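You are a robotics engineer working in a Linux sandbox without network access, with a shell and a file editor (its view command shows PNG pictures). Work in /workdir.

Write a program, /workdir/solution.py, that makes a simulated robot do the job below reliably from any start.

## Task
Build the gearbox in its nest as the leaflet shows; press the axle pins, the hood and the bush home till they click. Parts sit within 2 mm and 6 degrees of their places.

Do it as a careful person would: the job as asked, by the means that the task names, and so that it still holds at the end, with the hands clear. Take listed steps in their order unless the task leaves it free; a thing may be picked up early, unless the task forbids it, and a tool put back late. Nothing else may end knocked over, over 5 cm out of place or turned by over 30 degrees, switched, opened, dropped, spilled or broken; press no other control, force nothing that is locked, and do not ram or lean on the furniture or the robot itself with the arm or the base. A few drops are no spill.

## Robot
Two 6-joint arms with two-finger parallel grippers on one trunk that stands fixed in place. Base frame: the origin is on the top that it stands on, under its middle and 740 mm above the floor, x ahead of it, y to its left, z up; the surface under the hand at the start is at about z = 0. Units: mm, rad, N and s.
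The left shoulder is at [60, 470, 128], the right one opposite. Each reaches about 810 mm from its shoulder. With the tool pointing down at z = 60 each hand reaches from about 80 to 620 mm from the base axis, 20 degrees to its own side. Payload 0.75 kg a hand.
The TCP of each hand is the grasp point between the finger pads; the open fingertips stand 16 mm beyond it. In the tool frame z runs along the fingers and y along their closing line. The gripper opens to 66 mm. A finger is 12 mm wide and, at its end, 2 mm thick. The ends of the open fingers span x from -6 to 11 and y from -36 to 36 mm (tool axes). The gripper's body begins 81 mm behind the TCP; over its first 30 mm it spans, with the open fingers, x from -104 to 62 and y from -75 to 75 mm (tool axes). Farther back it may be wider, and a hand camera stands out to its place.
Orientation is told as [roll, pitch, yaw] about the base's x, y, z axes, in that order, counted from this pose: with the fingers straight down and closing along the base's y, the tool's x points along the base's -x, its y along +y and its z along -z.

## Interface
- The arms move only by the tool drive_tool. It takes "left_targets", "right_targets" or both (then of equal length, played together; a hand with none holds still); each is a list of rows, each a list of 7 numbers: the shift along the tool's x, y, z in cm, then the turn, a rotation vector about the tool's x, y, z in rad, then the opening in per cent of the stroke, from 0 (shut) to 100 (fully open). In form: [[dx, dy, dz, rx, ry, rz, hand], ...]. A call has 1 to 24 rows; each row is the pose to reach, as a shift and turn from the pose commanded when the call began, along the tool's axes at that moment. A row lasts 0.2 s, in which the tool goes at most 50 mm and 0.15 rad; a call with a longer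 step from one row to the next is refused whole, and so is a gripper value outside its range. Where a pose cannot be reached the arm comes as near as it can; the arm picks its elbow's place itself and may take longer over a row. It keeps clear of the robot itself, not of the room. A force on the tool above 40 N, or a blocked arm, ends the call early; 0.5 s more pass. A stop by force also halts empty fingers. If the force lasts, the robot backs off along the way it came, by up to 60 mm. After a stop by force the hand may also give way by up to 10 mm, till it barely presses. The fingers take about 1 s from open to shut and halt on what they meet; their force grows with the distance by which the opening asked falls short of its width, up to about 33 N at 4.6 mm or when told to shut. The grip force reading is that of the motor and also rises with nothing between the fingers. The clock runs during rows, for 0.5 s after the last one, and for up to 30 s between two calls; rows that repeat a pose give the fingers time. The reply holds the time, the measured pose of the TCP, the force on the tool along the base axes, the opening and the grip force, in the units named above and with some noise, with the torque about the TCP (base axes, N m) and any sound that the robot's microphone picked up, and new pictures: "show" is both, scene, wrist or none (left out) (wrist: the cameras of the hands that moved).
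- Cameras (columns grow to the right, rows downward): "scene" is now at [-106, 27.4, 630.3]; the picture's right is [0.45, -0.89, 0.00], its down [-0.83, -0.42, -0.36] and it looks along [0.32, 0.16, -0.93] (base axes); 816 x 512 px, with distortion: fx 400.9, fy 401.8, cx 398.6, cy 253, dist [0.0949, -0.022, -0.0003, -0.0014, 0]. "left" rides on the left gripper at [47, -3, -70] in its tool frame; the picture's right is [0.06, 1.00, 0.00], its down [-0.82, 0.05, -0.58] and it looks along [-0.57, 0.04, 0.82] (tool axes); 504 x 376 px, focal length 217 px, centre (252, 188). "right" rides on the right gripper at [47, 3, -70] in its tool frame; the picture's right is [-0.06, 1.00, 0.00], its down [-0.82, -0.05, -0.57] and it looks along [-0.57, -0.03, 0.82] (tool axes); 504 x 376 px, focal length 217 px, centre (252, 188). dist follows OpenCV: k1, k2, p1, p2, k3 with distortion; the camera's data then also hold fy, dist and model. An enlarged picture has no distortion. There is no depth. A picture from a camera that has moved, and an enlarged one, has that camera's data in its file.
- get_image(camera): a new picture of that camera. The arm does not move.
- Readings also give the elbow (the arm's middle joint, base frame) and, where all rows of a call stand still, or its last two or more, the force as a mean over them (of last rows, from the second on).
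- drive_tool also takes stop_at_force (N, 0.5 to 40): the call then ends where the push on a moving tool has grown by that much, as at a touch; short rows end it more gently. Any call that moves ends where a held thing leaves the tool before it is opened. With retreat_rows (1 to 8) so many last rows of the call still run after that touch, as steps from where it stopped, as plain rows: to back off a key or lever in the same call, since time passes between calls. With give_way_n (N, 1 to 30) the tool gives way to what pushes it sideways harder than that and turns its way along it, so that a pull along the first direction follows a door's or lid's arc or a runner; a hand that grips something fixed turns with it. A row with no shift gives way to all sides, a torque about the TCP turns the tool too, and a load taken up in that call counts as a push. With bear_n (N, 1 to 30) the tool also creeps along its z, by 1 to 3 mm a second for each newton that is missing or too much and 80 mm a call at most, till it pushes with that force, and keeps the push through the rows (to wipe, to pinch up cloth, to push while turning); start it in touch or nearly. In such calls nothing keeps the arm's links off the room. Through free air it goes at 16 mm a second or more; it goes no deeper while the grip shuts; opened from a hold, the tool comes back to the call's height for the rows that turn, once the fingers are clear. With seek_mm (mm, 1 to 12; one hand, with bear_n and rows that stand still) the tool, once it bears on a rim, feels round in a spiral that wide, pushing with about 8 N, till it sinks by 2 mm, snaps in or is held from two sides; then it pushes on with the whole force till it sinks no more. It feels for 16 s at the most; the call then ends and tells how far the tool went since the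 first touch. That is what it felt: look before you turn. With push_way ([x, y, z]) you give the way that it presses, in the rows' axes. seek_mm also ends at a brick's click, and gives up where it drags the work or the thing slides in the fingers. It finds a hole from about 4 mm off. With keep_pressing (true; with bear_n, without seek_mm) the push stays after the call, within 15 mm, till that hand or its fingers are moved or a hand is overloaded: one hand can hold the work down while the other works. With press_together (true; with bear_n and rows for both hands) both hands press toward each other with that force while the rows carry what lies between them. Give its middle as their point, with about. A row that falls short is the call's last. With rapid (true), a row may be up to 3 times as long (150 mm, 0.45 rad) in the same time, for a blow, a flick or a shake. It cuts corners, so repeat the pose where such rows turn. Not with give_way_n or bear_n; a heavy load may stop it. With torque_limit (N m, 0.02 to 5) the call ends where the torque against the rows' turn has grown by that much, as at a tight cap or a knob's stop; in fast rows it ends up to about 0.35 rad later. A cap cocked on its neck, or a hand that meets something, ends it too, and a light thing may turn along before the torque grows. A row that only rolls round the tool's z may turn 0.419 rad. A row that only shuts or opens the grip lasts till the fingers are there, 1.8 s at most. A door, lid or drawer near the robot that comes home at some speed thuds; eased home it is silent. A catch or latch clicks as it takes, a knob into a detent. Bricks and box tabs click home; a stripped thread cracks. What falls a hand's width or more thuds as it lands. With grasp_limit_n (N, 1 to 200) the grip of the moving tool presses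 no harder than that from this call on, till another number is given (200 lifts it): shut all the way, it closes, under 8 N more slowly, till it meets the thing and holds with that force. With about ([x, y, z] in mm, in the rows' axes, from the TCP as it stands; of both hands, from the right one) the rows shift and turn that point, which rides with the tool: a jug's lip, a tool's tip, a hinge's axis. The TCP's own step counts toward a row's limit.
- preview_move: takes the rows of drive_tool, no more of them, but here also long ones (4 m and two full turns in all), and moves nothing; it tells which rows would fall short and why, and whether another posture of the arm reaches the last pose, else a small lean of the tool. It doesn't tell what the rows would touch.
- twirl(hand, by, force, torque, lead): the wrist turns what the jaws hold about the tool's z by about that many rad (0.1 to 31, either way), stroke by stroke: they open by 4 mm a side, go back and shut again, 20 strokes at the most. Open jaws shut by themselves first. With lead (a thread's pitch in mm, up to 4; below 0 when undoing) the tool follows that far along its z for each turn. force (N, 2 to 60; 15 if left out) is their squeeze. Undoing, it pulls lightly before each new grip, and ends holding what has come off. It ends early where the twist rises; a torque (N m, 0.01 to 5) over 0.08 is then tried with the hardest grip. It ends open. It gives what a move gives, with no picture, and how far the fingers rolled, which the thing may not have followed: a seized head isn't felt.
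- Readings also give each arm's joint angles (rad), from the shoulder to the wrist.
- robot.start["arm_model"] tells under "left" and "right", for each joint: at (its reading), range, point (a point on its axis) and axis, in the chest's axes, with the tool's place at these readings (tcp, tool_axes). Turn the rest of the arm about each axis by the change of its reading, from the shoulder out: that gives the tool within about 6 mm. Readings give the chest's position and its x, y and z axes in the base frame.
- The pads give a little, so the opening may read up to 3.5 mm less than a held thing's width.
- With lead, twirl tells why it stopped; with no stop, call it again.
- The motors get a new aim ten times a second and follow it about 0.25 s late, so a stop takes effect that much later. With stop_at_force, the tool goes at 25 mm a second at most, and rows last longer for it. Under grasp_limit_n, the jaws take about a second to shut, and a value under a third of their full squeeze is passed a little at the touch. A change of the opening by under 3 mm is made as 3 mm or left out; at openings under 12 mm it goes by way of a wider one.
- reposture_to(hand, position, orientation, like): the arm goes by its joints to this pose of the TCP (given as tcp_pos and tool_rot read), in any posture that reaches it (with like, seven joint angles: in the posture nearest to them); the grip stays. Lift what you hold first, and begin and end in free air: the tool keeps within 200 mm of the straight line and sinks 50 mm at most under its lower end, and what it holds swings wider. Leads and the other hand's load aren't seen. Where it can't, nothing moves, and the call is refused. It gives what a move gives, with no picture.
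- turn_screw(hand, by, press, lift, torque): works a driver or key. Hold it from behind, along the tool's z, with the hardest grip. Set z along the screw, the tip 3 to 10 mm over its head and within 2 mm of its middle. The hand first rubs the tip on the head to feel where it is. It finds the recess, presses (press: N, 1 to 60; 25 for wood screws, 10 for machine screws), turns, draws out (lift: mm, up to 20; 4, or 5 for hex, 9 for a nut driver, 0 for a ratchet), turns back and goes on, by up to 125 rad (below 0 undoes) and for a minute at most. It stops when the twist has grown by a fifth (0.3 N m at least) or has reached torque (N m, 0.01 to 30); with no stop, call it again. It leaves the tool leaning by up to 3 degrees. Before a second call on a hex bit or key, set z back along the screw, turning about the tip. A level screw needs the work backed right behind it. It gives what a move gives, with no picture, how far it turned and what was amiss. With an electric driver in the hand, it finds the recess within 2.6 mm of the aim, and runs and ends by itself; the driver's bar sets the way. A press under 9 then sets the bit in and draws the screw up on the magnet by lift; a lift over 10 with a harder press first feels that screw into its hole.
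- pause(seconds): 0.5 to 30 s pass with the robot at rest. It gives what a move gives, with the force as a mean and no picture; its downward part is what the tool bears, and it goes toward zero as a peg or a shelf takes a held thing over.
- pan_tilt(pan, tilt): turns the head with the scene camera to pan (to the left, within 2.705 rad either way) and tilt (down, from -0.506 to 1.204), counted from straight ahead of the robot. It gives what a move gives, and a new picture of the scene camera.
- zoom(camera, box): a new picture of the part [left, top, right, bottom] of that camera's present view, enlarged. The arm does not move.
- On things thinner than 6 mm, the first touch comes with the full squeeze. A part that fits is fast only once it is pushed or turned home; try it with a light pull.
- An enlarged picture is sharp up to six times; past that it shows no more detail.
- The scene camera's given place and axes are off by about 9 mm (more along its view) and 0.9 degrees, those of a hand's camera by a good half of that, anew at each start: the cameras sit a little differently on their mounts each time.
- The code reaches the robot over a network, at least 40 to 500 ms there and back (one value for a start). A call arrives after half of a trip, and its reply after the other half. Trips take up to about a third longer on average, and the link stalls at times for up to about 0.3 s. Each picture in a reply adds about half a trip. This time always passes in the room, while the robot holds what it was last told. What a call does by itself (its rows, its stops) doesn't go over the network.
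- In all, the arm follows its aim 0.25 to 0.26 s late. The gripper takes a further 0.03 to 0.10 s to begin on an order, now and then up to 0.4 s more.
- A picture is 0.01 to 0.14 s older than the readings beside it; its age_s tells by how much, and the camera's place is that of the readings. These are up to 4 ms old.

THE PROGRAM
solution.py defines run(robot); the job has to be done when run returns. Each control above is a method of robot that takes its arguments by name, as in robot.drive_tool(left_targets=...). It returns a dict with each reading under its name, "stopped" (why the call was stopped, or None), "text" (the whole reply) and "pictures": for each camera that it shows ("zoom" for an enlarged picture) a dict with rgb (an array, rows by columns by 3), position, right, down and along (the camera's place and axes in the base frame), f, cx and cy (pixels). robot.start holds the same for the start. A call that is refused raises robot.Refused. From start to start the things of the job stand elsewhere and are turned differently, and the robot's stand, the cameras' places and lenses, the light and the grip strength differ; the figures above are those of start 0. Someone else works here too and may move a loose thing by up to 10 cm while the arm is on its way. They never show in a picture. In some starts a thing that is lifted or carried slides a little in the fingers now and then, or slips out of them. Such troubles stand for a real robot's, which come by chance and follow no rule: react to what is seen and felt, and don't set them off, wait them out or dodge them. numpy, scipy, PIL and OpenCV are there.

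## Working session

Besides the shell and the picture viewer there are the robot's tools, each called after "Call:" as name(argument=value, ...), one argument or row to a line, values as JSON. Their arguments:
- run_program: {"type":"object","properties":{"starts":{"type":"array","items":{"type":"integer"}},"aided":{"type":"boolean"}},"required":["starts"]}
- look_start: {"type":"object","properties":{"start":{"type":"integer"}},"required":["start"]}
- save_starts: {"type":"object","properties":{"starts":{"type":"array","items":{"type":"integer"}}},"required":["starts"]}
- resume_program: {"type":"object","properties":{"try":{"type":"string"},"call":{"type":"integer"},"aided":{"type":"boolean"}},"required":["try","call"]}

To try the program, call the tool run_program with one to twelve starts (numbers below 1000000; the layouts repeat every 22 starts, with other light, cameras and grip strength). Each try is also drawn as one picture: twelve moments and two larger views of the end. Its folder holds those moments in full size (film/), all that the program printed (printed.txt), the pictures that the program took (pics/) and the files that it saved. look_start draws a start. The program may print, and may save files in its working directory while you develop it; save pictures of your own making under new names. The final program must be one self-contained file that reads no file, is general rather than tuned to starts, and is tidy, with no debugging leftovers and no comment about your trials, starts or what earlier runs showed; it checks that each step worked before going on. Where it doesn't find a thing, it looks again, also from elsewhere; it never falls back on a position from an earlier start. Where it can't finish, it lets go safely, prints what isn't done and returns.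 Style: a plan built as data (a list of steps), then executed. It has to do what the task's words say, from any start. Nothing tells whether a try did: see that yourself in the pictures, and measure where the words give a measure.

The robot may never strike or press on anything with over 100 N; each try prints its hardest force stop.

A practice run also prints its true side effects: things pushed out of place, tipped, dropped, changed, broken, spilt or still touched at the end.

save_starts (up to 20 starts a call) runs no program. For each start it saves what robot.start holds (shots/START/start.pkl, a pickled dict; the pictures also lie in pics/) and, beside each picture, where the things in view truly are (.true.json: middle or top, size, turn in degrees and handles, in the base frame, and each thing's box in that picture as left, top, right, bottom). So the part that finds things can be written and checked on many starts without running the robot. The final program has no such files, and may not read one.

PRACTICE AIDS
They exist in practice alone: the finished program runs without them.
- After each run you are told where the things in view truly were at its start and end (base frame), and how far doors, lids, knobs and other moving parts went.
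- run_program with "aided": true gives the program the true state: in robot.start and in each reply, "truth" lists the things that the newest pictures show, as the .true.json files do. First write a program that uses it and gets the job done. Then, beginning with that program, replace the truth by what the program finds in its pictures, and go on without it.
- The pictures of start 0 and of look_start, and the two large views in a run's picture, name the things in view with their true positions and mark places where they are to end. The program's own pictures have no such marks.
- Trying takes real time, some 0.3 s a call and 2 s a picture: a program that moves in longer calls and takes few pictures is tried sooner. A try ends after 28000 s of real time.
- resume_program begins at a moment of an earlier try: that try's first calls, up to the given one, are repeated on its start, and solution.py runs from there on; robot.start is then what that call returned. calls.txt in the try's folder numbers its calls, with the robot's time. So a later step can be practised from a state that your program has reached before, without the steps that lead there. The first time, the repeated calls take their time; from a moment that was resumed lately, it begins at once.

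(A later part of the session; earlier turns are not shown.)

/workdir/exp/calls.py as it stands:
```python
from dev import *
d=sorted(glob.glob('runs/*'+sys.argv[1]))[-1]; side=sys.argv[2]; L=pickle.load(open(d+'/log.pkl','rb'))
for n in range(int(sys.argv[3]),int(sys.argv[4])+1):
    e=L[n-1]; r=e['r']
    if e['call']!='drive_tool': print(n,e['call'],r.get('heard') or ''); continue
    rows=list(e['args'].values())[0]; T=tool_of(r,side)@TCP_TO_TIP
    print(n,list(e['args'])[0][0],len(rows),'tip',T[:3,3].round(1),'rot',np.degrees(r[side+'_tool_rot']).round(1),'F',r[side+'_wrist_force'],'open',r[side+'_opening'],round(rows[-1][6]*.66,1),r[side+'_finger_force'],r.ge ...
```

```bash
cd /workdir && sed -n '/second axle/,$p' runs/026_start93/out.txt | cut -c1-110 | sed -n 2,22p; grep -n "==" runs/026_start93/out.txt | sed -n 6,6p;  ./r exp/calls.py 026_start93 left 194 215 | cut -c1-110; sed -n '/first axle/,$p' runs/026_start94/out.txt | cut -c1-110 | sed -n 2,18p; ./r exp/calls.py 026_start94 left 150 166 | cut -c1-110
```

```text
  plan left 0.01 pitch 0.0 shift [0. 0.] twist [3.79 5.88]
  sight rack 0.65 pin 0.82 [215.79 150.19   3.62] [ 0.81 -0.26  0.06  0.55  0.41  0.46] pic 85
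  plan left 0.01 pitch 0.0 shift [0. 0.] twist [4.15 5.88]
  again 0.86 [-0.05 -0.24 -0.01  0.17  0.4   0.14] pic 88
      settle [-0.15 -0.93 -1.05  0.02  0.51  0.06]
      settle [ 0.82 -1.56  0.28 -0.29 -0.09  0.09]
      settle [-0.24  0.1   0.17  0.22  0.13  0.11]
  shut 2.8 [-0.06 -0.22 -0.17 -0.12  0.19 -0.11]
  held 0.62 81 [ 0.98 -0.32 -0.    1.    2.74  0.  ] pic 90
  asm 0.67 869 [ 0.88 -0.5   0.43 -0.08  0.49 -0.13]
      settle [ 1.45 -4.97 -0.68 -3.8  -1.09 -0.02]
      settle [ 0.7  -1.12  1.73 -0.63 -0.46  0.1 ]
      settle [ 0.41 -0.53  1.02 -0.5  -0.41  0.22]
  held 0.65 69 [ -4.05   0.32   0.6   -0.61 -10.37   0.06] pic 92
  asm 0.65 890 [ 0.99 -0.13  0.47  0.    0.58 -0.09]
      settle [-2.    4.6  -4.48  9.91  2.93  0.01] 1
      settle [-0.94  3.24 -4.23  9.29  2.82  0.02] 1
      settle [-0.36  1.09 -3.97  8.82  2.71 -0.  ] 1
      settle [-0.27  0.92 -3.77  8.84  2.71  0.  ] 1
      settle [-0.27  0.93 -3.56  8.81  2.7  -0.  ] 1
  hover [ 0.38 -1.67 11.86 -9.21 -2.76  0.  ] entry 8.8 (0, 0)
100:== press the second axle pin home call 182 clock 233.0
194 l 7 tip [212.7 152.6  34.6] rot [ -1.9   1.6 -57.4] F [3.3, -5.8, -0.3] open 16.8 17.0 0.0  
195 get_image 
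196 zoom 
197 l 5 tip [212.4 153.7  21.7] rot [ -2.2   2.2 -57.4] F [-1.2, 0.9, -3.0] open 16.8 17.0 0.1  
198 l 3 tip [213.6 152.   21.8] rot [ -2.2   1.6 -57.4] F [3.3, -6.8, -1.5] open 16.8 17.0 0.0  
199 l 1 tip [213.2 152.9  21.9] rot [ -2.2   1.8 -57.4] F [-0.9, 1.9, -0.3] open 2.8 0.0 32.9  
200 l 5 tip [213.4 151.9  36.2] rot [ -2.3   1.5 -57.3] F [0.8, -2.8, -0.2] open 2.8 0.0 32.9  
201 l 16 tip [133.4 -19.4  43.9] rot [ -2.7   1.9 -74.3] F [-1.5, 7.9, -1.8] open 2.8 0.0 32.7  
202 get_image 
203 zoom 
204 l 3 tip [134.9 -21.5  41.9] rot [ -2.7  -1.1 -74.2] F [-0.3, -1.5, -0.4] open 2.8 0.0 32.9  
205 l 3 tip [135.2 -22.2  42.6] rot [ -2.7  -1.3 -74.3] F [-1.4, 7.4, -3.6] open 2.8 0.0 32.8  
206 l 3 tip [135.4 -23.1  42.7] rot [ -2.7  -1.6 -74.3] F [-2.1, 9.4, 0.1] open 2.8 0.0 33.0  
207 get_image 
208 zoom 
209 l 3 tip [135.3 -21.7  42.3] rot [ -2.6  -1.1 -74.3] F [-0.9, 5.3, 0.9] open 2.8 0.0 33.0  
210 l 3 tip [134.7 -19.6  42.1] rot [ -2.6  -0.6 -74.3] F [-0.4, 4.0, 0.9] open 2.8 0.0 33.1  
211 l 3 tip [134.6 -19.4  41.9] rot [ -2.6  -0.6 -74.3] F [-0.4, 4.1, 0.7] open 2.8 0.0 33.4  
212 l 3 tip [134.6 -19.4  41.7] rot [ -2.6  -0.5 -74.3] F [-1.1, 4.2, 1.5] open 2.8 0.0 32.9  
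213 l 3 tip [134.4 -17.5  38.6] rot [ -2.5   0.2 -74.3] F [-2.5, 9.9, 0.6] open 2.8 0.0 33.2  
214 l 3 tip [133.6 -17.9  37.2] rot [ -2.6   0.2 -74.4] F [-0.3, 4.1, 4.0] open 2.8 0.0 32.4  
215 l 3 tip [133.7 -18.1  36.1] rot [ -2.5   0.2 -74.4] F [-0.8, 9.8, 2.4] open 2.8 0.0 33.0  
  search rack of pins [0.93 0.93] [188.41 120.89   0.74] 102.14 1.15
  plan left 0.5 pitch 0.0 shift [0. 0.] twist [ -7.34 -16.5 ]
  sight rack 0.8 pin 0.8 [187.   120.08   4.12] [-1.64 -0.85  3.68 -0.46  0.57 -0.36] pic 74
  plan left 0.49 pitch 0.0 shift [0. 0.] twist [ -7.47 -16.5 ]
  again 0.91 [-0.03 -0.01  0.18  0.05  0.06 -0.01] pic 77
      settle [-1.22 -2.59  0.57 -0.23 -0.21 -0.21]
      settle [-1.12  0.02 -1.24  0.26 -0.02  0.11]
      settle [-0.4  -1.79 -1.27 -0.25 -0.05  0.17]
      settle [-0.24 -0.68 -0.56 -0.04  0.01  0.18]
  shut 2.8 [ 0.47 -0.4   0.55 -0.03  0.04 -0.18]
  held 0.63 58 [-3.44  0.37  5.79  0.15  2.97  0.  ] pic 79
  asm 0.54 855 [-0.07  0.64 -0.27 -0.02  0.6   0.09]
      settle [ 1.1   0.63  4.27 -3.49  1.41  0.01]
      settle [-1.81  0.54  0.83 -0.32  0.49 -0.43]
      settle [-0.4   0.4  -0.01 -0.39  0.05 -0.01]
  held 0.55 62 [ 1.04 -0.07 -0.45  0.1   1.92 -0.  ] pic 81
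  asm 0.55 842 [-0.23  0.39 -0.14  0.01  0.46  0.05]
150 zoom 
151 l 3 tip [192.   85.6  34.2] rot [ -2.2  -0.4 -77.6] F [1.5, -3.9, 0.2] open 17.0 17.0 0.0  
152 l 5 tip [191.4  87.4  22.7] rot [ -2.1   0.1 -77.6] F [-0.3, 0.3, -1.8] open 17.0 17.0 0.1  
153 l 3 tip [191.2  86.5  22. ] rot [ -2.1   0.  -77.6] F [-0.8, -0.1, -1.7] open 17.0 17.0 0.1  
154 l 1 tip [191.3  86.3  22.1] rot [ -2.   -0.1 -77.6] F [-0.2, -2.8, -0.1] open 2.8 0.0 32.8  
155 l 5 tip [190.4  86.1  34.7] rot [ -2.1  -0.4 -77.6] F [0.1, 0.7, -1.2] open 2.8 0.0 32.8  
156 l 14 tip [69.1 58.7 38.8] rot [  -2.1   -0.3 -104.3] F [0.5, 0.8, -0.2] open 2.8 0.0 33.3  
157 get_image 
158 zoom 
159 l 3 tip [73.  60.6 42. ] rot [  -2.    -4.  -103.5] F [0.6, 0.0, -2.3] open 2.8 0.0 32.8  
160 l 3 tip [71.8 60.4 42.9] rot [  -2.4   -4.2 -103.9] F [-0.7, -4.1, 0.3] open 2.8 0.0 33.4  
161 l 3 tip [71.7 61.6 39.7] rot [  -2.5   -3.6 -103.9] F [-1.2, 7.7, -0.2] open 2.8 0.0 32.9  
162 get_image 
163 zoom 
164 l 3 tip [72.  59.  39.6] rot [  -2.2   -4.2 -103.9] F [-0.5, -0.1, 2.9] open 2.8 0.0 32.7  
165 l 3 tip [71.  60.9 39.4] rot [  -2.4   -3.7 -103.9] F [-0.8, 4.6, 0.8] open 2.8 0.0 33.2  
166 l 3 tip [71.1 60.7 39.4] rot [  -2.4   -3.7 -103.9] F [-0.6, 6.9, 0.5] open 2.8 0.0 33.0  
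```

```bash
cd /workdir && wc -l src/*.py && cat src/i_job.py
```

```text
  281 src/a_geom.py
  170 src/b_fit.py
  138 src/c_models.py
  152 src/c_search.py
  284 src/d_arm.py
   84 src/e_hand.py
   65 src/e_head.py
   73 src/f_parts.py
  103 src/g_room.py
   73 src/h_grasp.py
  534 src/i_job.py
 1957 total


# ---------------------------------------------------------------- knowing where things are

PANS = [(0.55, -0.55), (1.15, -1.15), (0.0, 1.75, -1.75)]
SURVEY = [(0, 0, 95, 0, 0), (10, 30, 62, 0, 0), (40, 20, 65, 0.9, 0), (0, 0, 75, -1.1, 0), (0, -20, 62, 0.2, -0.4)]
SLOTS = (-35, 0, 35)
SURE, LIKELY = 0.33, 0.22


class Bench:
    """The hands and what is known of the things around them."""

    def __init__(self, robot):
        self.ear = Ear()
        self.hands = [Hand(robot, "left", self.ear), Hand(robot, "right", self.ear)]
        self.head, self.room, self.parts = Head(robot), Room(), make_parts()
        self.planner = Planner(robot, self.hands, self.room)
        self.nest = self.housing = self.rack = self.bare = None
        self.slots = list(SLOTS)
        self.views = []

    def travel(self, hand, goal):
        """Up, over and down to a pose, with the other hand out of the way."""
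        if goal is not hand.home:
            self.park([other for other in self.hands if other is not hand])
        load = hand.burden()
        start, above = cruising(hand.grip, load), cruising(goal, load)
        way = steps(hand.grip, start, 14) + self.room.route(hand, start, above, hand.opening, load) + steps(above, goal, 14)
        self.views = []
        if not hand.follow(hand.angles_along(way)):
            raise Setback("the %s hand was stopped on its way" % hand.side)

    def park(self, hands=None):
        for hand in self.hands if hands is None else hands:
            if norm(gap(hand.grip, hand.home)[:3]) > 40:
                self.travel(hand, hand.home)

    def search(self, shape, symmetry, rest, name):
        """A thing's pose as the head sees it; the head turns further till it is sure."""
        self.park()
        places, fits = table_places(search_step(shape), rest), []
        for pans in PANS:
            self.views += [self.head.overview(pan) for pan in pans if pan not in [view.pan for view in self.views]]
            fits += [identify(shape, symmetry, view, places) for view in self.views if view.pan in pans]
            note("  search", name, np.array([f.score for f in fits]), best_of(fits).pose[:3, 3], np.degrees(yaw_of(best_of(fits).pose)), np.degrees(tilt_of(best_of(fits).pose)))  #dev
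            if best_of(fits).score > SURE:
                break
        if best_of(fits).score < LIKELY:
            raise Setback("the %s is nowhere to be seen" % name)
        return best_of(fits).pose

    def survey(self):
        """Finds the nest, and by it learns how the joints and the head's camera err."""
        guess = self.nest = levelled(self.search(NEST, 1, 0.0, "nest"))
        guess[2, 3], views = 0.0, self.views[:2]
        seen = [best_of(spot(NEST, [guess], view, 20, spread(20, 20, 10, 0.02, 0.02, 0.1))) for view in views]
        for view, fit in zip(views, seen):
            self.head.align(view, fit.pose, guess)
        self.room.leaflet = find_leaflet(views).pose
        for hand in self.hands:
            hand.sightings = []
            for x, y, z, yaw, pitch in SURVEY:
                grip = downward(guess[:3, 3] + [x, y * hand.sign, z], -hand.sign * (math.pi / 2 + yaw)) @ pose(rot=turn((0, pitch, 0)))
                while self.room.clearance([grip], hand.opening)[0] < 25 and grip[0, 3] < 300:
                    grip[0, 3] += 5
                self.travel(hand, grip)
                self.sight_nest(hand, guess)
            if len(hand.sightings) < 3:
                raise Setback("the %s hand's camera does not find the nest" % hand.side)
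        for view, fit in zip(views, seen):
            self.head.align(view, fit.pose, self.nest)
        note("  nest", self.nest[:3, 3], np.degrees(yaw_of(self.nest)), [np.round(h.offsets * 1e3) for h in self.hands])  #dev
        note("  res", np.abs([gap(h.chain.forward(q + h.offsets)[0] @ s, self.nest) * DEG for h in self.hands for q, s in h.sightings]).max(0))  #dev
        self.room.leaflet = find_leaflet(views).pose
        self.head.covers.append((LEAFLET, self.room.leaflet))
        self.housing, self.bare = raised(self.nest, NEST_FLOOR), bare_places(views)
        self.park()
        self.views = views

    def sight_nest(self, hand, guess):
        views, first = [hand.look()], not hand.sightings
        heights, yaws, reach, tilt = ((-12, 0, 12), np.arange(-2, 3) * 0.04, 35, 0.08) if first else ((0,), (0,), 15, 0.04)
        starts = [self.nest @ flat_pose(0, 0, z, yaw) for z in heights for yaw in yaws]
        prior = spread(20, 20, 8, tilt, tilt, 0.1)
        fit = best_of(spot(NEST, starts, views[0], reach, prior))
        if fit.score > 0.3:
            views.append(hand.look(carry(fit.pose, NEST.middle), 110))
            fit = refine(NEST, fit.pose, views, prior, 1.5)
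            hand.sightings.append((views[-1].q, inv(views[-1].grip) @ fit.pose))
            note("  nest", fit.score, fit.count, gap(fit.pose, self.nest) * DEG, "pic", views[-1].n); mark("nest", views, [("nest", fit.pose)])  #dev
            self.nest = calibrate(self.hands, guess)

    def find(self, part):
        if not part.pin:
            part.pose = self.search(part.shape, part.symmetry, part.rest, part.name)
        elif not self.slots:
            raise Setback("no pin is left in the rack")
        else:
            self.rack = self.search(RACK, 2, 5.0, "rack of pins") if self.rack is None else self.rack
            part.pose = self.rack @ pose((self.slots[0], 0, 0))

    def find_parts(self):
        for part in self.parts.values():
            if part.pose is None and not part.pin:
                self.find(part)

    def clutter(self, part):
        """Points on the known things other than the part."""
        things = [(NEST, self.nest)] + [(other.shape, other.pose) for other in self.parts.values() if other.name != part.name]
        things += [(self.racked(), self.rack)] * (not part.pin)
        return cKDTree(np.vstack([carry(where, shape.cloud()) for shape, where in things if where is not None]))

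    def racked(self):
        shape = Shape().add(RACK, np.eye(4))
        for x in self.slots:
            shape.add(PIN, pose((x, 0, 0)))
        return shape.done()

    def assembly(self, nest, but=None):
        """What is built so far, in the housing's frame."""
        shape = Shape().add(NEST, pose(-NEST_FLOOR * UP)) if nest else Shape()
        for part in self.parts.values():
            if part.seated and part is not but:
                shape.add(part.shape, part.seat)
        return shape.done()

    def sight_assembly(self, views, others=()):
        """The housing's pose as a hand's camera now has it."""
        fit = refine(self.assembly(True), self.housing, views, spread(1, 1, 0.4, 0.004, 0.004, 0.01), 2.5, others)
        if self.parts["housing"].seated and not any(shape.radius > 50 for shape, _ in others):
            others = [*others, (NEST, raised(fit.pose, -NEST_FLOOR))]
            fit = refine(self.assembly(False), fit.pose, views, spread(0.4, 0.4, 0.15, 0.002, 0.002, 0.006), 1, others)
        note("  asm", fit.score, fit.count, gap(fit.pose, self.housing) * DEG)  #dev
        return fit.pose if fit.score > 0.25 else self.housing

    def sight_part(self, hand, part):
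        """Finds a loose part, and any close beside it, from above."""
        view = hand.look()
        if part.pin:
            return self.sight_pin(hand, part, view)
        fits = spot_loose(part.shape, part.symmetry, part.pose, view, 20)[:3]
        views = [view, hand.look(carry(fits[0].pose, part.shape.middle), part.span)] if fits else []
        prior = spread(5, 5, 4, 0.08, 0.08, 0.2)
        fit = best_of(refine_round(part.shape, part.symmetry, fit.pose, views, prior, 2) for fit in fits)
        if fits and tilt_of(fit.pose) < 0.05:
            fit = refine(part.shape, fit.pose, views, spread(5, 5, 4, 0.012, 0.012, 0.2), 1.5, anchor=levelled(fit.pose))
        note("  sight", part.name, np.array([f.score for f in fits]), fit.score, judged(part.shape, fit, view).score, fit.pose[:3, 3], np.degrees(tilt_of(fit.pose)), gap(fit.pose, part.pose) * DEG, "pic", view.n); mark("sight", views, [(part.name, fit.pose)])  #dev
        if judged(part.shape, fit, view).score < LIKELY:
            part.pose = None
            raise Setback("the %s is not where it was" % part.name)
        part.pose = fit.pose
        for other in self.parts.values():
            if other is not part and not other.seated and not other.pin and other.pose is not None:
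                if norm(gap(other.pose, part.pose)[:2]) < other.shape.radius + part.shape.radius + 20:
                    fit = best_of(spot_loose(other.shape, other.symmetry, other.pose, view, 12))
                    other.pose = fit.pose if fit.score > 0.45 and fit.count > 50 else other.pose

    def sight_pin(self, hand, part, view):
        starts = [self.rack @ flat_pose(0, 0, z, yaw) for z in (-5, 0, 5) for yaw in np.arange(-2, 3) * 0.05]
        prior = spread(20, 20, 5, 0.02, 0.02, 0.2)
        fit = best_of(judged(RACK, fit, view) for fit in spot(RACK, [levelled(start) for start in starts], view, 20, prior))
        if fit.score < SURE:
            self.rack = part.pose = None
            raise Setback("the rack of pins is not where it was")
        views = [view, hand.look(carry(fit.pose, (self.slots[0], 0, 10)), 70)]
        self.rack = refine(self.racked(), fit.pose, views, prior, 1.5).pose
        pin = refine(PIN, self.rack @ pose((self.slots[0], 0, 0)), views[1:], spread(0.2, 0.2, 0.3, 0.03, 0.03, 1e-4), 1.5, [(RACK, self.rack)])
        note("  sight rack", fit.score, "pin", pin.score, self.rack[:3, 3], gap(pin.pose, part.pose) * DEG, "pic", view.n); mark("rack", views, [("rack", self.rack), ("pin 1", pin.pose)])  #dev
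        part.pose = self.rack @ pose((self.slots[0], 0, 0))
        if pin.score < 0.3:
            self.slots.append(self.slots.pop(0))
            part.pose = None
            raise Setback("no pin stands in that hole of the rack")

    def sight_again(self, hand, part):
        """Corrects a loose part's pose from close by."""
        shape, where = (self.racked(), self.rack) if part.pin else (part.shape, part.pose)
        views = [hand.look(), hand.look(carry(part.pose, part.shape.middle), 50 if part.pin else part.span)]
        fit = refine(shape, where, views, spread(3, 3, 1.2, 0.015, 0.015, 0.05), 3)
        note("  again", fit.score, gap(fit.pose, where) * DEG, "pic", views[-1].n); mark("again", views, [("rack" if part.pin else part.name, fit.pose)])  #dev
        if fit.score < 0.3:
            raise Setback("the %s has moved" % part.name)
        part.pose = fit.pose @ inv(where) @ part.pose

    def sight_load(self, hand, first=False):
        """Finds how the part sits in the fingers; returns the pictures."""
        part = hand.load
        views = [hand.look(), hand.look(carry(hand.grip @ hand.held, part.shape.middle * [1, 1, 0]), max(45, part.span - 7))]
        grip = views[-1].grip
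        roll = 0.1 if part.symmetry > 2 else 0.015 if part.symmetry else 1e-4
        prior, start = in_axes(grip, 1.5, 0.4, 0.8, 0.015, 0.06, roll), grip @ hand.held
        fit = refine_round(part.shape, part.symmetry * first, start, views, prior)
        lean = min(0.2, 5 / part.shape.radius)
        slid = [grip @ pose(rot=turn((0, pitch, 0))) @ hand.held @ flat_pose(0, 0, 0, yaw) for pitch in np.linspace(-lean, lean, 5) for yaw in phases(part.symmetry, 3)]
        scale = views[-1].f / norm(grip[:3, 3] - views[-1].frame[:3, 3])
        for start in sweep(part.shape, slid, lattice(grip[:3, [0, 2]].T, (7, 7), (0.4, 0.4)), views[-1], max(2, 0.5 * scale)):
            other = refine(part.shape, start, views, prior, 1.5)
            fit = other if other.score > fit.score + 0.06 else fit
        note("  held", fit.score, fit.count, gap(inv(grip) @ fit.pose, hand.held) * DEG, "pic", views[-1].n); mark("held", views, [(part.name, fit.pose)])  #dev
        hand.held = inv(grip) @ fit.pose
        return views

    def sight_seat(self, hand, part):
        """How high over its seat a part stands, or None where it is not on its way into it."""
        seat = self.housing @ part.seat
        offset = (hand.grip @ hand.mount)[:3, 3] - seat[:3, 3]
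        back = max(0.0, 0.5 * offset[2] - norm(offset[:2]))
        grip = nudged(hand.grip, np.r_[back * unit(hand.grip[:2, 0]), 0, 0, 0, 0])
        if part.pin and self.room.clearance([grip], hand.opening)[0] > 8:
            hand.line(grip)
        views = [hand.look(), hand.look(carry(seat, part.shape.middle), part.span)]
        housing = self.sight_assembly(views, [(part.shape, seat)])
        slack = 0.6 if part.long else 0.25
        prior = spread(slack, slack, 2, 0.015, 0.015, 0.1 if part.symmetry > 2 else 0.02)
        others, seat = [(self.assembly(True, part), housing)], housing @ part.seat
        fit = best_of(refine_round(part.shape, part.symmetry, raised(seat, z), views, prior, 1.5, others) for z in np.arange(0, min(part.entry + 2, 8), 1.5))
        miss = gap(fit.pose, seat)
        note("  seat", fit.score, fit.count, miss * DEG, "pic", views[-1].n); mark("seat", views, [(part.name, fit.pose), ("assembly", housing)])  #dev
        if fit.score < (0.5 if part.pin else 0.35) or norm(miss[:2]) > 2:
            return None
        if part.name == "housing":
            self.housing = self.housing @ flat_pose(*np.clip(carry(inv(housing), fit.pose[:3, 3])[:2], -0.5, 0.5), 0, np.clip(miss[5], -0.007, 0.007))
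        part.seat = part.seat @ flat_pose(0, 0, 0, miss[5] * (part.symmetry > 2))
        return miss[2] + norm(miss[3:5]) * part.shape.radius * 0.5


def bare_places(views):
    """Places on the top ahead of the robot, each with its distance from anything that is not the bare top."""
    places = lattice(np.eye(3)[:2], (200, 380), (4, 4)) + [220, 0, 0]
    bare = np.min([view.lookup(cv2.blur(agreement(view, TABLE, 0.8, 0.15), (5, 5)), places) for view in views], 0) > 0.35
    ahead = places[bare & (places[:, 0] > 150) & (places[:, 0] < 340) & (np.abs(places[:, 1]) < 280)][::3]
    return ahead, cKDTree(places[~bare]).query(ahead)[0]


# ---------------------------------------------------------------- handling the parts

FORCES = (6, 11, 16, 21)
PECKS = [(0, 0), (-0.9, 0), (0.9, 0), (0, 0.9), (0, -0.9), (-1.7, 0), (1.7, 0), (0, 0)]


class Job(Bench):
    def take(self, part, seat):
        """Picks a part up so that it can be put at a pose; returns the grasp."""
        self.park()
        grasp = self.plan(part, seat)
        hand = grasp.hand
        hand.jaws = part.opening
        self.travel(hand, cruising(part.pose @ grasp.pick))
        self.sight_part(hand, part)
        grasp = self.plan(part, seat, [hand])
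        over = min(part.shape.high[2] - part.hold, 10) + 4
        self.travel(hand, part.pose @ raised(grasp.pick, over))
        self.sight_again(hand, part)
        hand.settle(part.pose @ raised(grasp.pick, over - 1), (1.5, 2.5, 0.03, 0.03))
        hand.line(part.pose @ raised(grasp.pick, 1), pace=5)
        hand.settle(part.pose @ grasp.pick, (1.0, 0.9, 0.03, 0.03), tries=4)
        miss = gap(inv(part.pose) @ hand.grip, grasp.pick)
        hand.set_jaws(0)
        note("  shut", hand.opening, miss * DEG)  #dev
        if not part.fills(hand.opening):
            hand.set_jaws(part.opening)
            raise Setback("the fingers missed the %s" % part.name)
        closing = grasp.hold[:3, 1]
        hand.held = inv(nudged(grasp.hold, np.r_[miss[:3] - closing * (closing @ miss[:3]), closing * (closing @ miss[3:])]))
        hand.load = part
        if part.pin:
            self.slots.pop(0)
        hand.line(nudged(hand.grip, np.r_[12 * part.pose[:3, 2], 0, 0, 0]), pace=4)
        return grasp

    def plan(self, part, seat, hands=None):
        grasp = self.planner.choose(part, self.clutter(part), seat, hands)
        if grasp is None:
            raise Setback("no hand can take the %s as it lies" % part.name)
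        note("  plan", grasp.hand.side, grasp.cost, "pitch", np.degrees(np.arcsin(np.clip(norm(grasp.hold[:2, 2]), 0, 1))), "shift", grasp.hold[:2, 3], "twist", np.degrees([twist(grasp.hand, part.pose @ grasp.pick), twist(grasp.hand, grasp.seat)]))  #dev
        return grasp

    def release(self, hand):
        part, where = hand.load, hand.grip @ hand.held
        hand.relax()
        hand.load, part.pose = None, where
        hand.set_jaws(min(STROKE, part.width + (8 if part.click or part.long else 4)))
        hand.rise(min(part.shape.high[2] - part.hold, 12) + 4, pace=5)
        hand.rise(22)

    def free_place(self, part):
        """A pose on the bare top from which the part is easily brought to its seat."""
        places, room = self.bare
        room = np.minimum(room, self.clutter(part).query(places)[0])
        cost = np.linalg.norm(places[:, :2] - (220, 0.15 * part.pose[1, 3]), axis=1) + 20 * np.maximum(part.shape.radius + 30 - room, 0)
        return [flat_pose(*places[np.argmin(cost)], yaw_of(self.housing) + side * math.pi / 2) for side in (1, -1)]

    def set_aside(self, part):
        """Puts a part down on the bare top."""
        self.park()
        clutter = self.clutter(part)
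        options = [(self.planner.choose(part, clutter, place), place) for place in self.free_place(part)]
        place = min(options, key=lambda option: np.inf if option[0] is None else option[0].cost)[1]
        grasp = self.take(part, place)
        self.put_down(grasp.hand, grasp.seat @ inv(grasp.hold))

    def put_down(self, hand, place):
        self.travel(hand, raised(place, 14) @ inv(hand.held))
        self.sight_load(hand, True)
        hand.settle(raised(place, 5) @ inv(hand.held), (4, 2.5, 0.03, 0.1))
        hand.sink((hand.grip @ hand.held)[2, 3] + 3)
        self.release(hand)

    def clear_nest(self):
        """Takes away what lies in the nest, or where the hands will work beside it."""
        for part in self.parts.values():
            if part.pose is not None and not part.seated:
                points = np.abs(carry(inv(self.housing) @ part.pose, part.shape.cloud()))
                if ((points[:, 0] < 78) & (points[:, 1] < 44)).any():
                    note("ASIDE", part.name)  #dev
                    self.set_aside(part)

    def fit(self, name):
        """Brings a part to its seat and sees that it is home, and that all before it still are."""
        part, hand = self.parts[name], None
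        if not part.placed:
            hand = self.bring(part)
        self.confirm(part, hand)
        self.secure(part)

    def bring(self, part):
        """Takes a part from where it lies to its seat; returns the hand that did."""
        self.park()
        if part.pose is None:
            self.find(part)
        clutter, seat = self.clutter(part), self.housing @ part.seat
        direct, free = (self.planner.choose(part, clutter, goal) for goal in (seat, None))
        if free is not None and not part.pin and (direct is None or direct.cost > free.cost + 15):
            note("ASIDE", part.name, direct and direct.cost, free.cost)  #dev
            self.set_aside(part)
        grasp = self.take(part, seat)
        hand, clicks = grasp.hand, self.ear.clicks
        self.insert(hand, part, facing(grasp.seat))
        part.clicked = part.click and self.ear.clicks > clicks
        if part.click:
            self.push(hand, part, self.housing @ part.seat @ inv(hand.held))
        self.release(hand)
        part.placed = True
        return hand

    def confirm(self, part, hand=None):
        """Looks at a part in its seat, and presses it down where it has not clicked or stands proud."""
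        for attempt in range(3):
            if part.seated or part.clicked:
                break
            hand = hand or self.hover(part, 0.0, 30).hand
            height = self.sight_seat(hand, part)
            if height is None:
                part.placed, part.pose, part.fell = False, None, (self.housing @ part.seat)[:3, 3]
                raise Setback("the %s is not in its seat" % part.name)
            if height < (2.0 if not part.click else 0.7 if attempt == 2 else -np.inf):
                break
            if attempt == 2:
                part.placed, part.pose = part.pin, raised(self.housing @ part.seat, height)
                raise Setback("the %s does not go home" % part.name)
            hand = self.press_on(part, max(height, 0.0))
        part.pose, part.seated = self.housing @ part.seat, True

    def secure(self, last):
        """Presses parts home again for as long as fewer catches are heard to hold than have clicked."""
        clicked = [part for part in self.parts.values() if part.clicked]
        suspects = [part for part in clicked if not (part.pin and self.parts["hood"].seated)]
        suspects.sort(key=lambda part: (part.name != last.on, part is not last))
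        for part in suspects:
            room = min([7.0] + [24 - 2.5 + FLOOR - gear.seat[2, 3] - gear.shape.high[2] for gear in self.parts.values() if gear.on == part.name and gear.seated])
            for pinched in (room, 0) if part.pin and room > 2.5 else (0,):
                if self.ear.clicks - self.ear.pops < len(clicked):
                    note("SECURE", part.name, pinched)  #dev
                    self.press_on(part, 0.0, pinched)
        self.ear.clicks, self.ear.pops = len(clicked), 0

    def insert(self, hand, part, yaw):
        """Lowers the held part into its seat as far as it goes without force; a gear only till it can slide down."""
        housing = self.housing

        def goal(height, yaw=None):
            if part.symmetry != 1:
                angle = wrap((facing(hand.grip) if yaw is None else yaw) - facing(housing @ part.seat @ inv(hand.held)))
                part.seat = part.seat @ flat_pose(0, 0, 0, angle if part.round else math.pi * round(angle / math.pi))
            return raised(housing @ part.seat, height) @ inv(hand.held)

        def left():
            return gap(hand.grip @ hand.held, housing @ part.seat)

        def level(height):
            return hand.grip[2, 3] - left()[2] + height

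        def look(first=False):
            views = self.sight_load(hand, first)
            return self.sight_assembly(views, [(part.shape, hand.grip @ hand.held)])

        above = goal(max(part.entry, *part.gates, 0) + 9, yaw)
        above[:2, 3] += unit(above[:2, 3]) * max(0, 9 - self.room.clearance([above], hand.opening, hand.burden())[0])
        self.travel(hand, above)
        housing = look(True)
        within = (1.2, 1.8, 0.022, 0.03 if part.round else 0.012)
        for gate in part.gates:
            hand.settle(goal(gate + 3.5), within, hand.held[:3, 3])
            hand.line(goal(part.entry + 5.5), pace=4)
        for peck in PECKS:
            hand.settle(goal(part.entry), within, hand.held[:3, 3], 5.5)
            hand.creep(max(left()[2] - part.entry - 3, 0.5))
            housing = look()
            aside = turn((0, 0, facing(hand.grip)))[:, :2] @ peck
            hand.steer(nudged(goal(part.entry - 0.5), np.r_[aside, 0, 0, 0]), 0.35, hand.held[:3, 3])
            note("  hover", left() * DEG, "entry", part.entry, peck)  #dev
            hand.creep_to(level(part.entry - (4.5 if part.gear else 3.2)), 5.5)
            note("  sunk", left() * DEG, hand.force)  #dev
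            if part.gear and left()[2] < part.catch:
                return
            if left()[2] < max(part.entry - (2.2 if part.round else 1), part.catch):
                hand.creep_to(level(part.catch - 1 if part.gear else -3), 3, plumb=True)
                note("  down", left() * DEG, hand.force)  #dev
                for radius in (0.8, 1.5)[:1 if part.round else 2]:
                    if left()[2] > (part.catch if part.click or part.gear else 1.2):
                        hand.wiggle(radius)
                        hand.creep_to(level(-3), 1, plumb=True)
                        note("  wiggled", left() * DEG, hand.force)  #dev
                if left()[2] < part.catch:
                    return
            hand.relax()
            hand.sink(left()[2] - part.entry - 5.5)
            if part.pin:
                housing = look()
        raise Setback("the %s does not enter its seat" % part.name)

    def push(self, hand, part, home, again=False):
        """Presses harder and harder till the part clicks; home is where the grip will then be."""
        clicks, start = self.ear.clicks, hand.grip
        for force in FORCES if part.click else FORCES[:1]:
            if (part.clicked and not again) or self.ear.clicks > clicks:
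                break
            if gap(hand.grip, home)[2] < -3 or norm(gap(hand.grip, start)[:2]) > 3.5:
                break
            hand.press(force)
            note("  press", force, gap(hand.grip, home) * DEG, hand.force)  #dev
        part.clicked |= part.click and self.ear.clicks > clicks

    def hover(self, part, height, above, pinched=0.0):
        """Brings fingertips over the top of a part that stands so high over its seat; returns their grasp."""
        top = part.top(pinched)
        top.pose = raised(self.housing @ part.seat, height)
        self.park()
        grasp = self.planner.choose(top, self.clutter(part))
        if grasp is None:
            raise Setback("no hand can press on the %s" % part.name)
        grasp.hand.jaws = top.opening
        self.travel(grasp.hand, raised(top.pose @ grasp.pick, above + pinched))
        return grasp

    def press_on(self, part, height, pinched=0.0):
        """Pushes a part home with the fingertips on its top, or pinching it so deep; returns the hand that did."""
        grasp = self.hover(part, height, 12, pinched)
        hand, where, caught = grasp.hand, raised(self.housing @ part.seat, height), self.ear.clicks - self.ear.pops
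        views = [hand.look(), hand.look(carry(where, part.shape.middle), part.span)]
        home = self.sight_assembly(views, [(part.shape, where)]) @ part.seat @ grasp.pick
        hand.settle(raised(home, height), (1.2, 1.8, 0.04, 0.1), above=6 + pinched)
        hand.creep(3)
        hand.steer(raised(home, height), 0.4)
        hand.creep_to(home[2, 3] + (height + 0.5 if pinched else -3), 4)
        if pinched:
            hand.steer(raised(home, height), 0.3)
            hand.set_jaws(0)
        if self.ear.clicks - self.ear.pops <= caught:
            self.push(hand, part, home, again=True)
        part.clicked |= part.click and self.ear.clicks - self.ear.pops > caught
        hand.relax()
        if pinched:
            hand.set_jaws(part.width + 8)
        hand.rise(30)
        return hand

    def recover(self):
        """Leaves the hands empty and above the work."""
        for hand in self.hands:
            if hand.load is not None:
                part = hand.load
                part.pose = hand.grip @ hand.held
                self.put_down(hand, min(self.free_place(part), key=lambda place: abs(twist(hand, place @ inv(hand.held)))))
            if hand.grip[2, 3] < CRUISE - 8:
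                hand.rise(CRUISE - hand.grip[2, 3])


# ---------------------------------------------------------------- the plan

PLAN = [
    ("find the nest", Job.survey),
    ("find the parts", Job.find_parts),
    ("clear the nest", Job.clear_nest),
    ("set the housing into the nest", Job.fit, "housing"),
    ("press the first axle pin home", Job.fit, "pin 1"),
    ("press the second axle pin home", Job.fit, "pin 2"),
    ("press the third axle pin home", Job.fit, "pin 3"),
    ("lay the motor into its pocket", Job.fit, "motor"),
    ("set the driver board on its studs", Job.fit, "driver board"),
    ("put the white gear on its pin", Job.fit, "white gear"),
    ("put the yellow gear on its pin", Job.fit, "yellow gear"),
    ("put the red gear on its pin", Job.fit, "red gear"),
    ("put the output gear on its shaft", Job.fit, "output gear"),
    ("press the hood home", Job.fit, "hood"),
    ("press the bush home", Job.fit, "bush"),
    ("take the hands away", Job.park),
]
ATTEMPTS = 5


def carry_out(job, action, arguments):
    """Tries a step till it has worked; returns whether it has."""
    for _ in range(ATTEMPTS):
        try:
            job.recover()
            action(job, *arguments)
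            return True
        except Setback as setback:
            note("SETBACK", setback)  #dev
            print("Setback:", setback)
    return False


def run(robot):
    job = Job(robot)
    for number, (title, action, *arguments) in enumerate(PLAN):
        note("==", title, "call", robot.n, "clock", max(hand.reply["clock"] for hand in job.hands))  #dev
        if not carry_out(job, action, arguments):
            carry_out(job, Job.park, ())
            print("Not done:", "; ".join(step[0] for step in PLAN[number:-1]))
            return
    print("The gearbox is built.")
```

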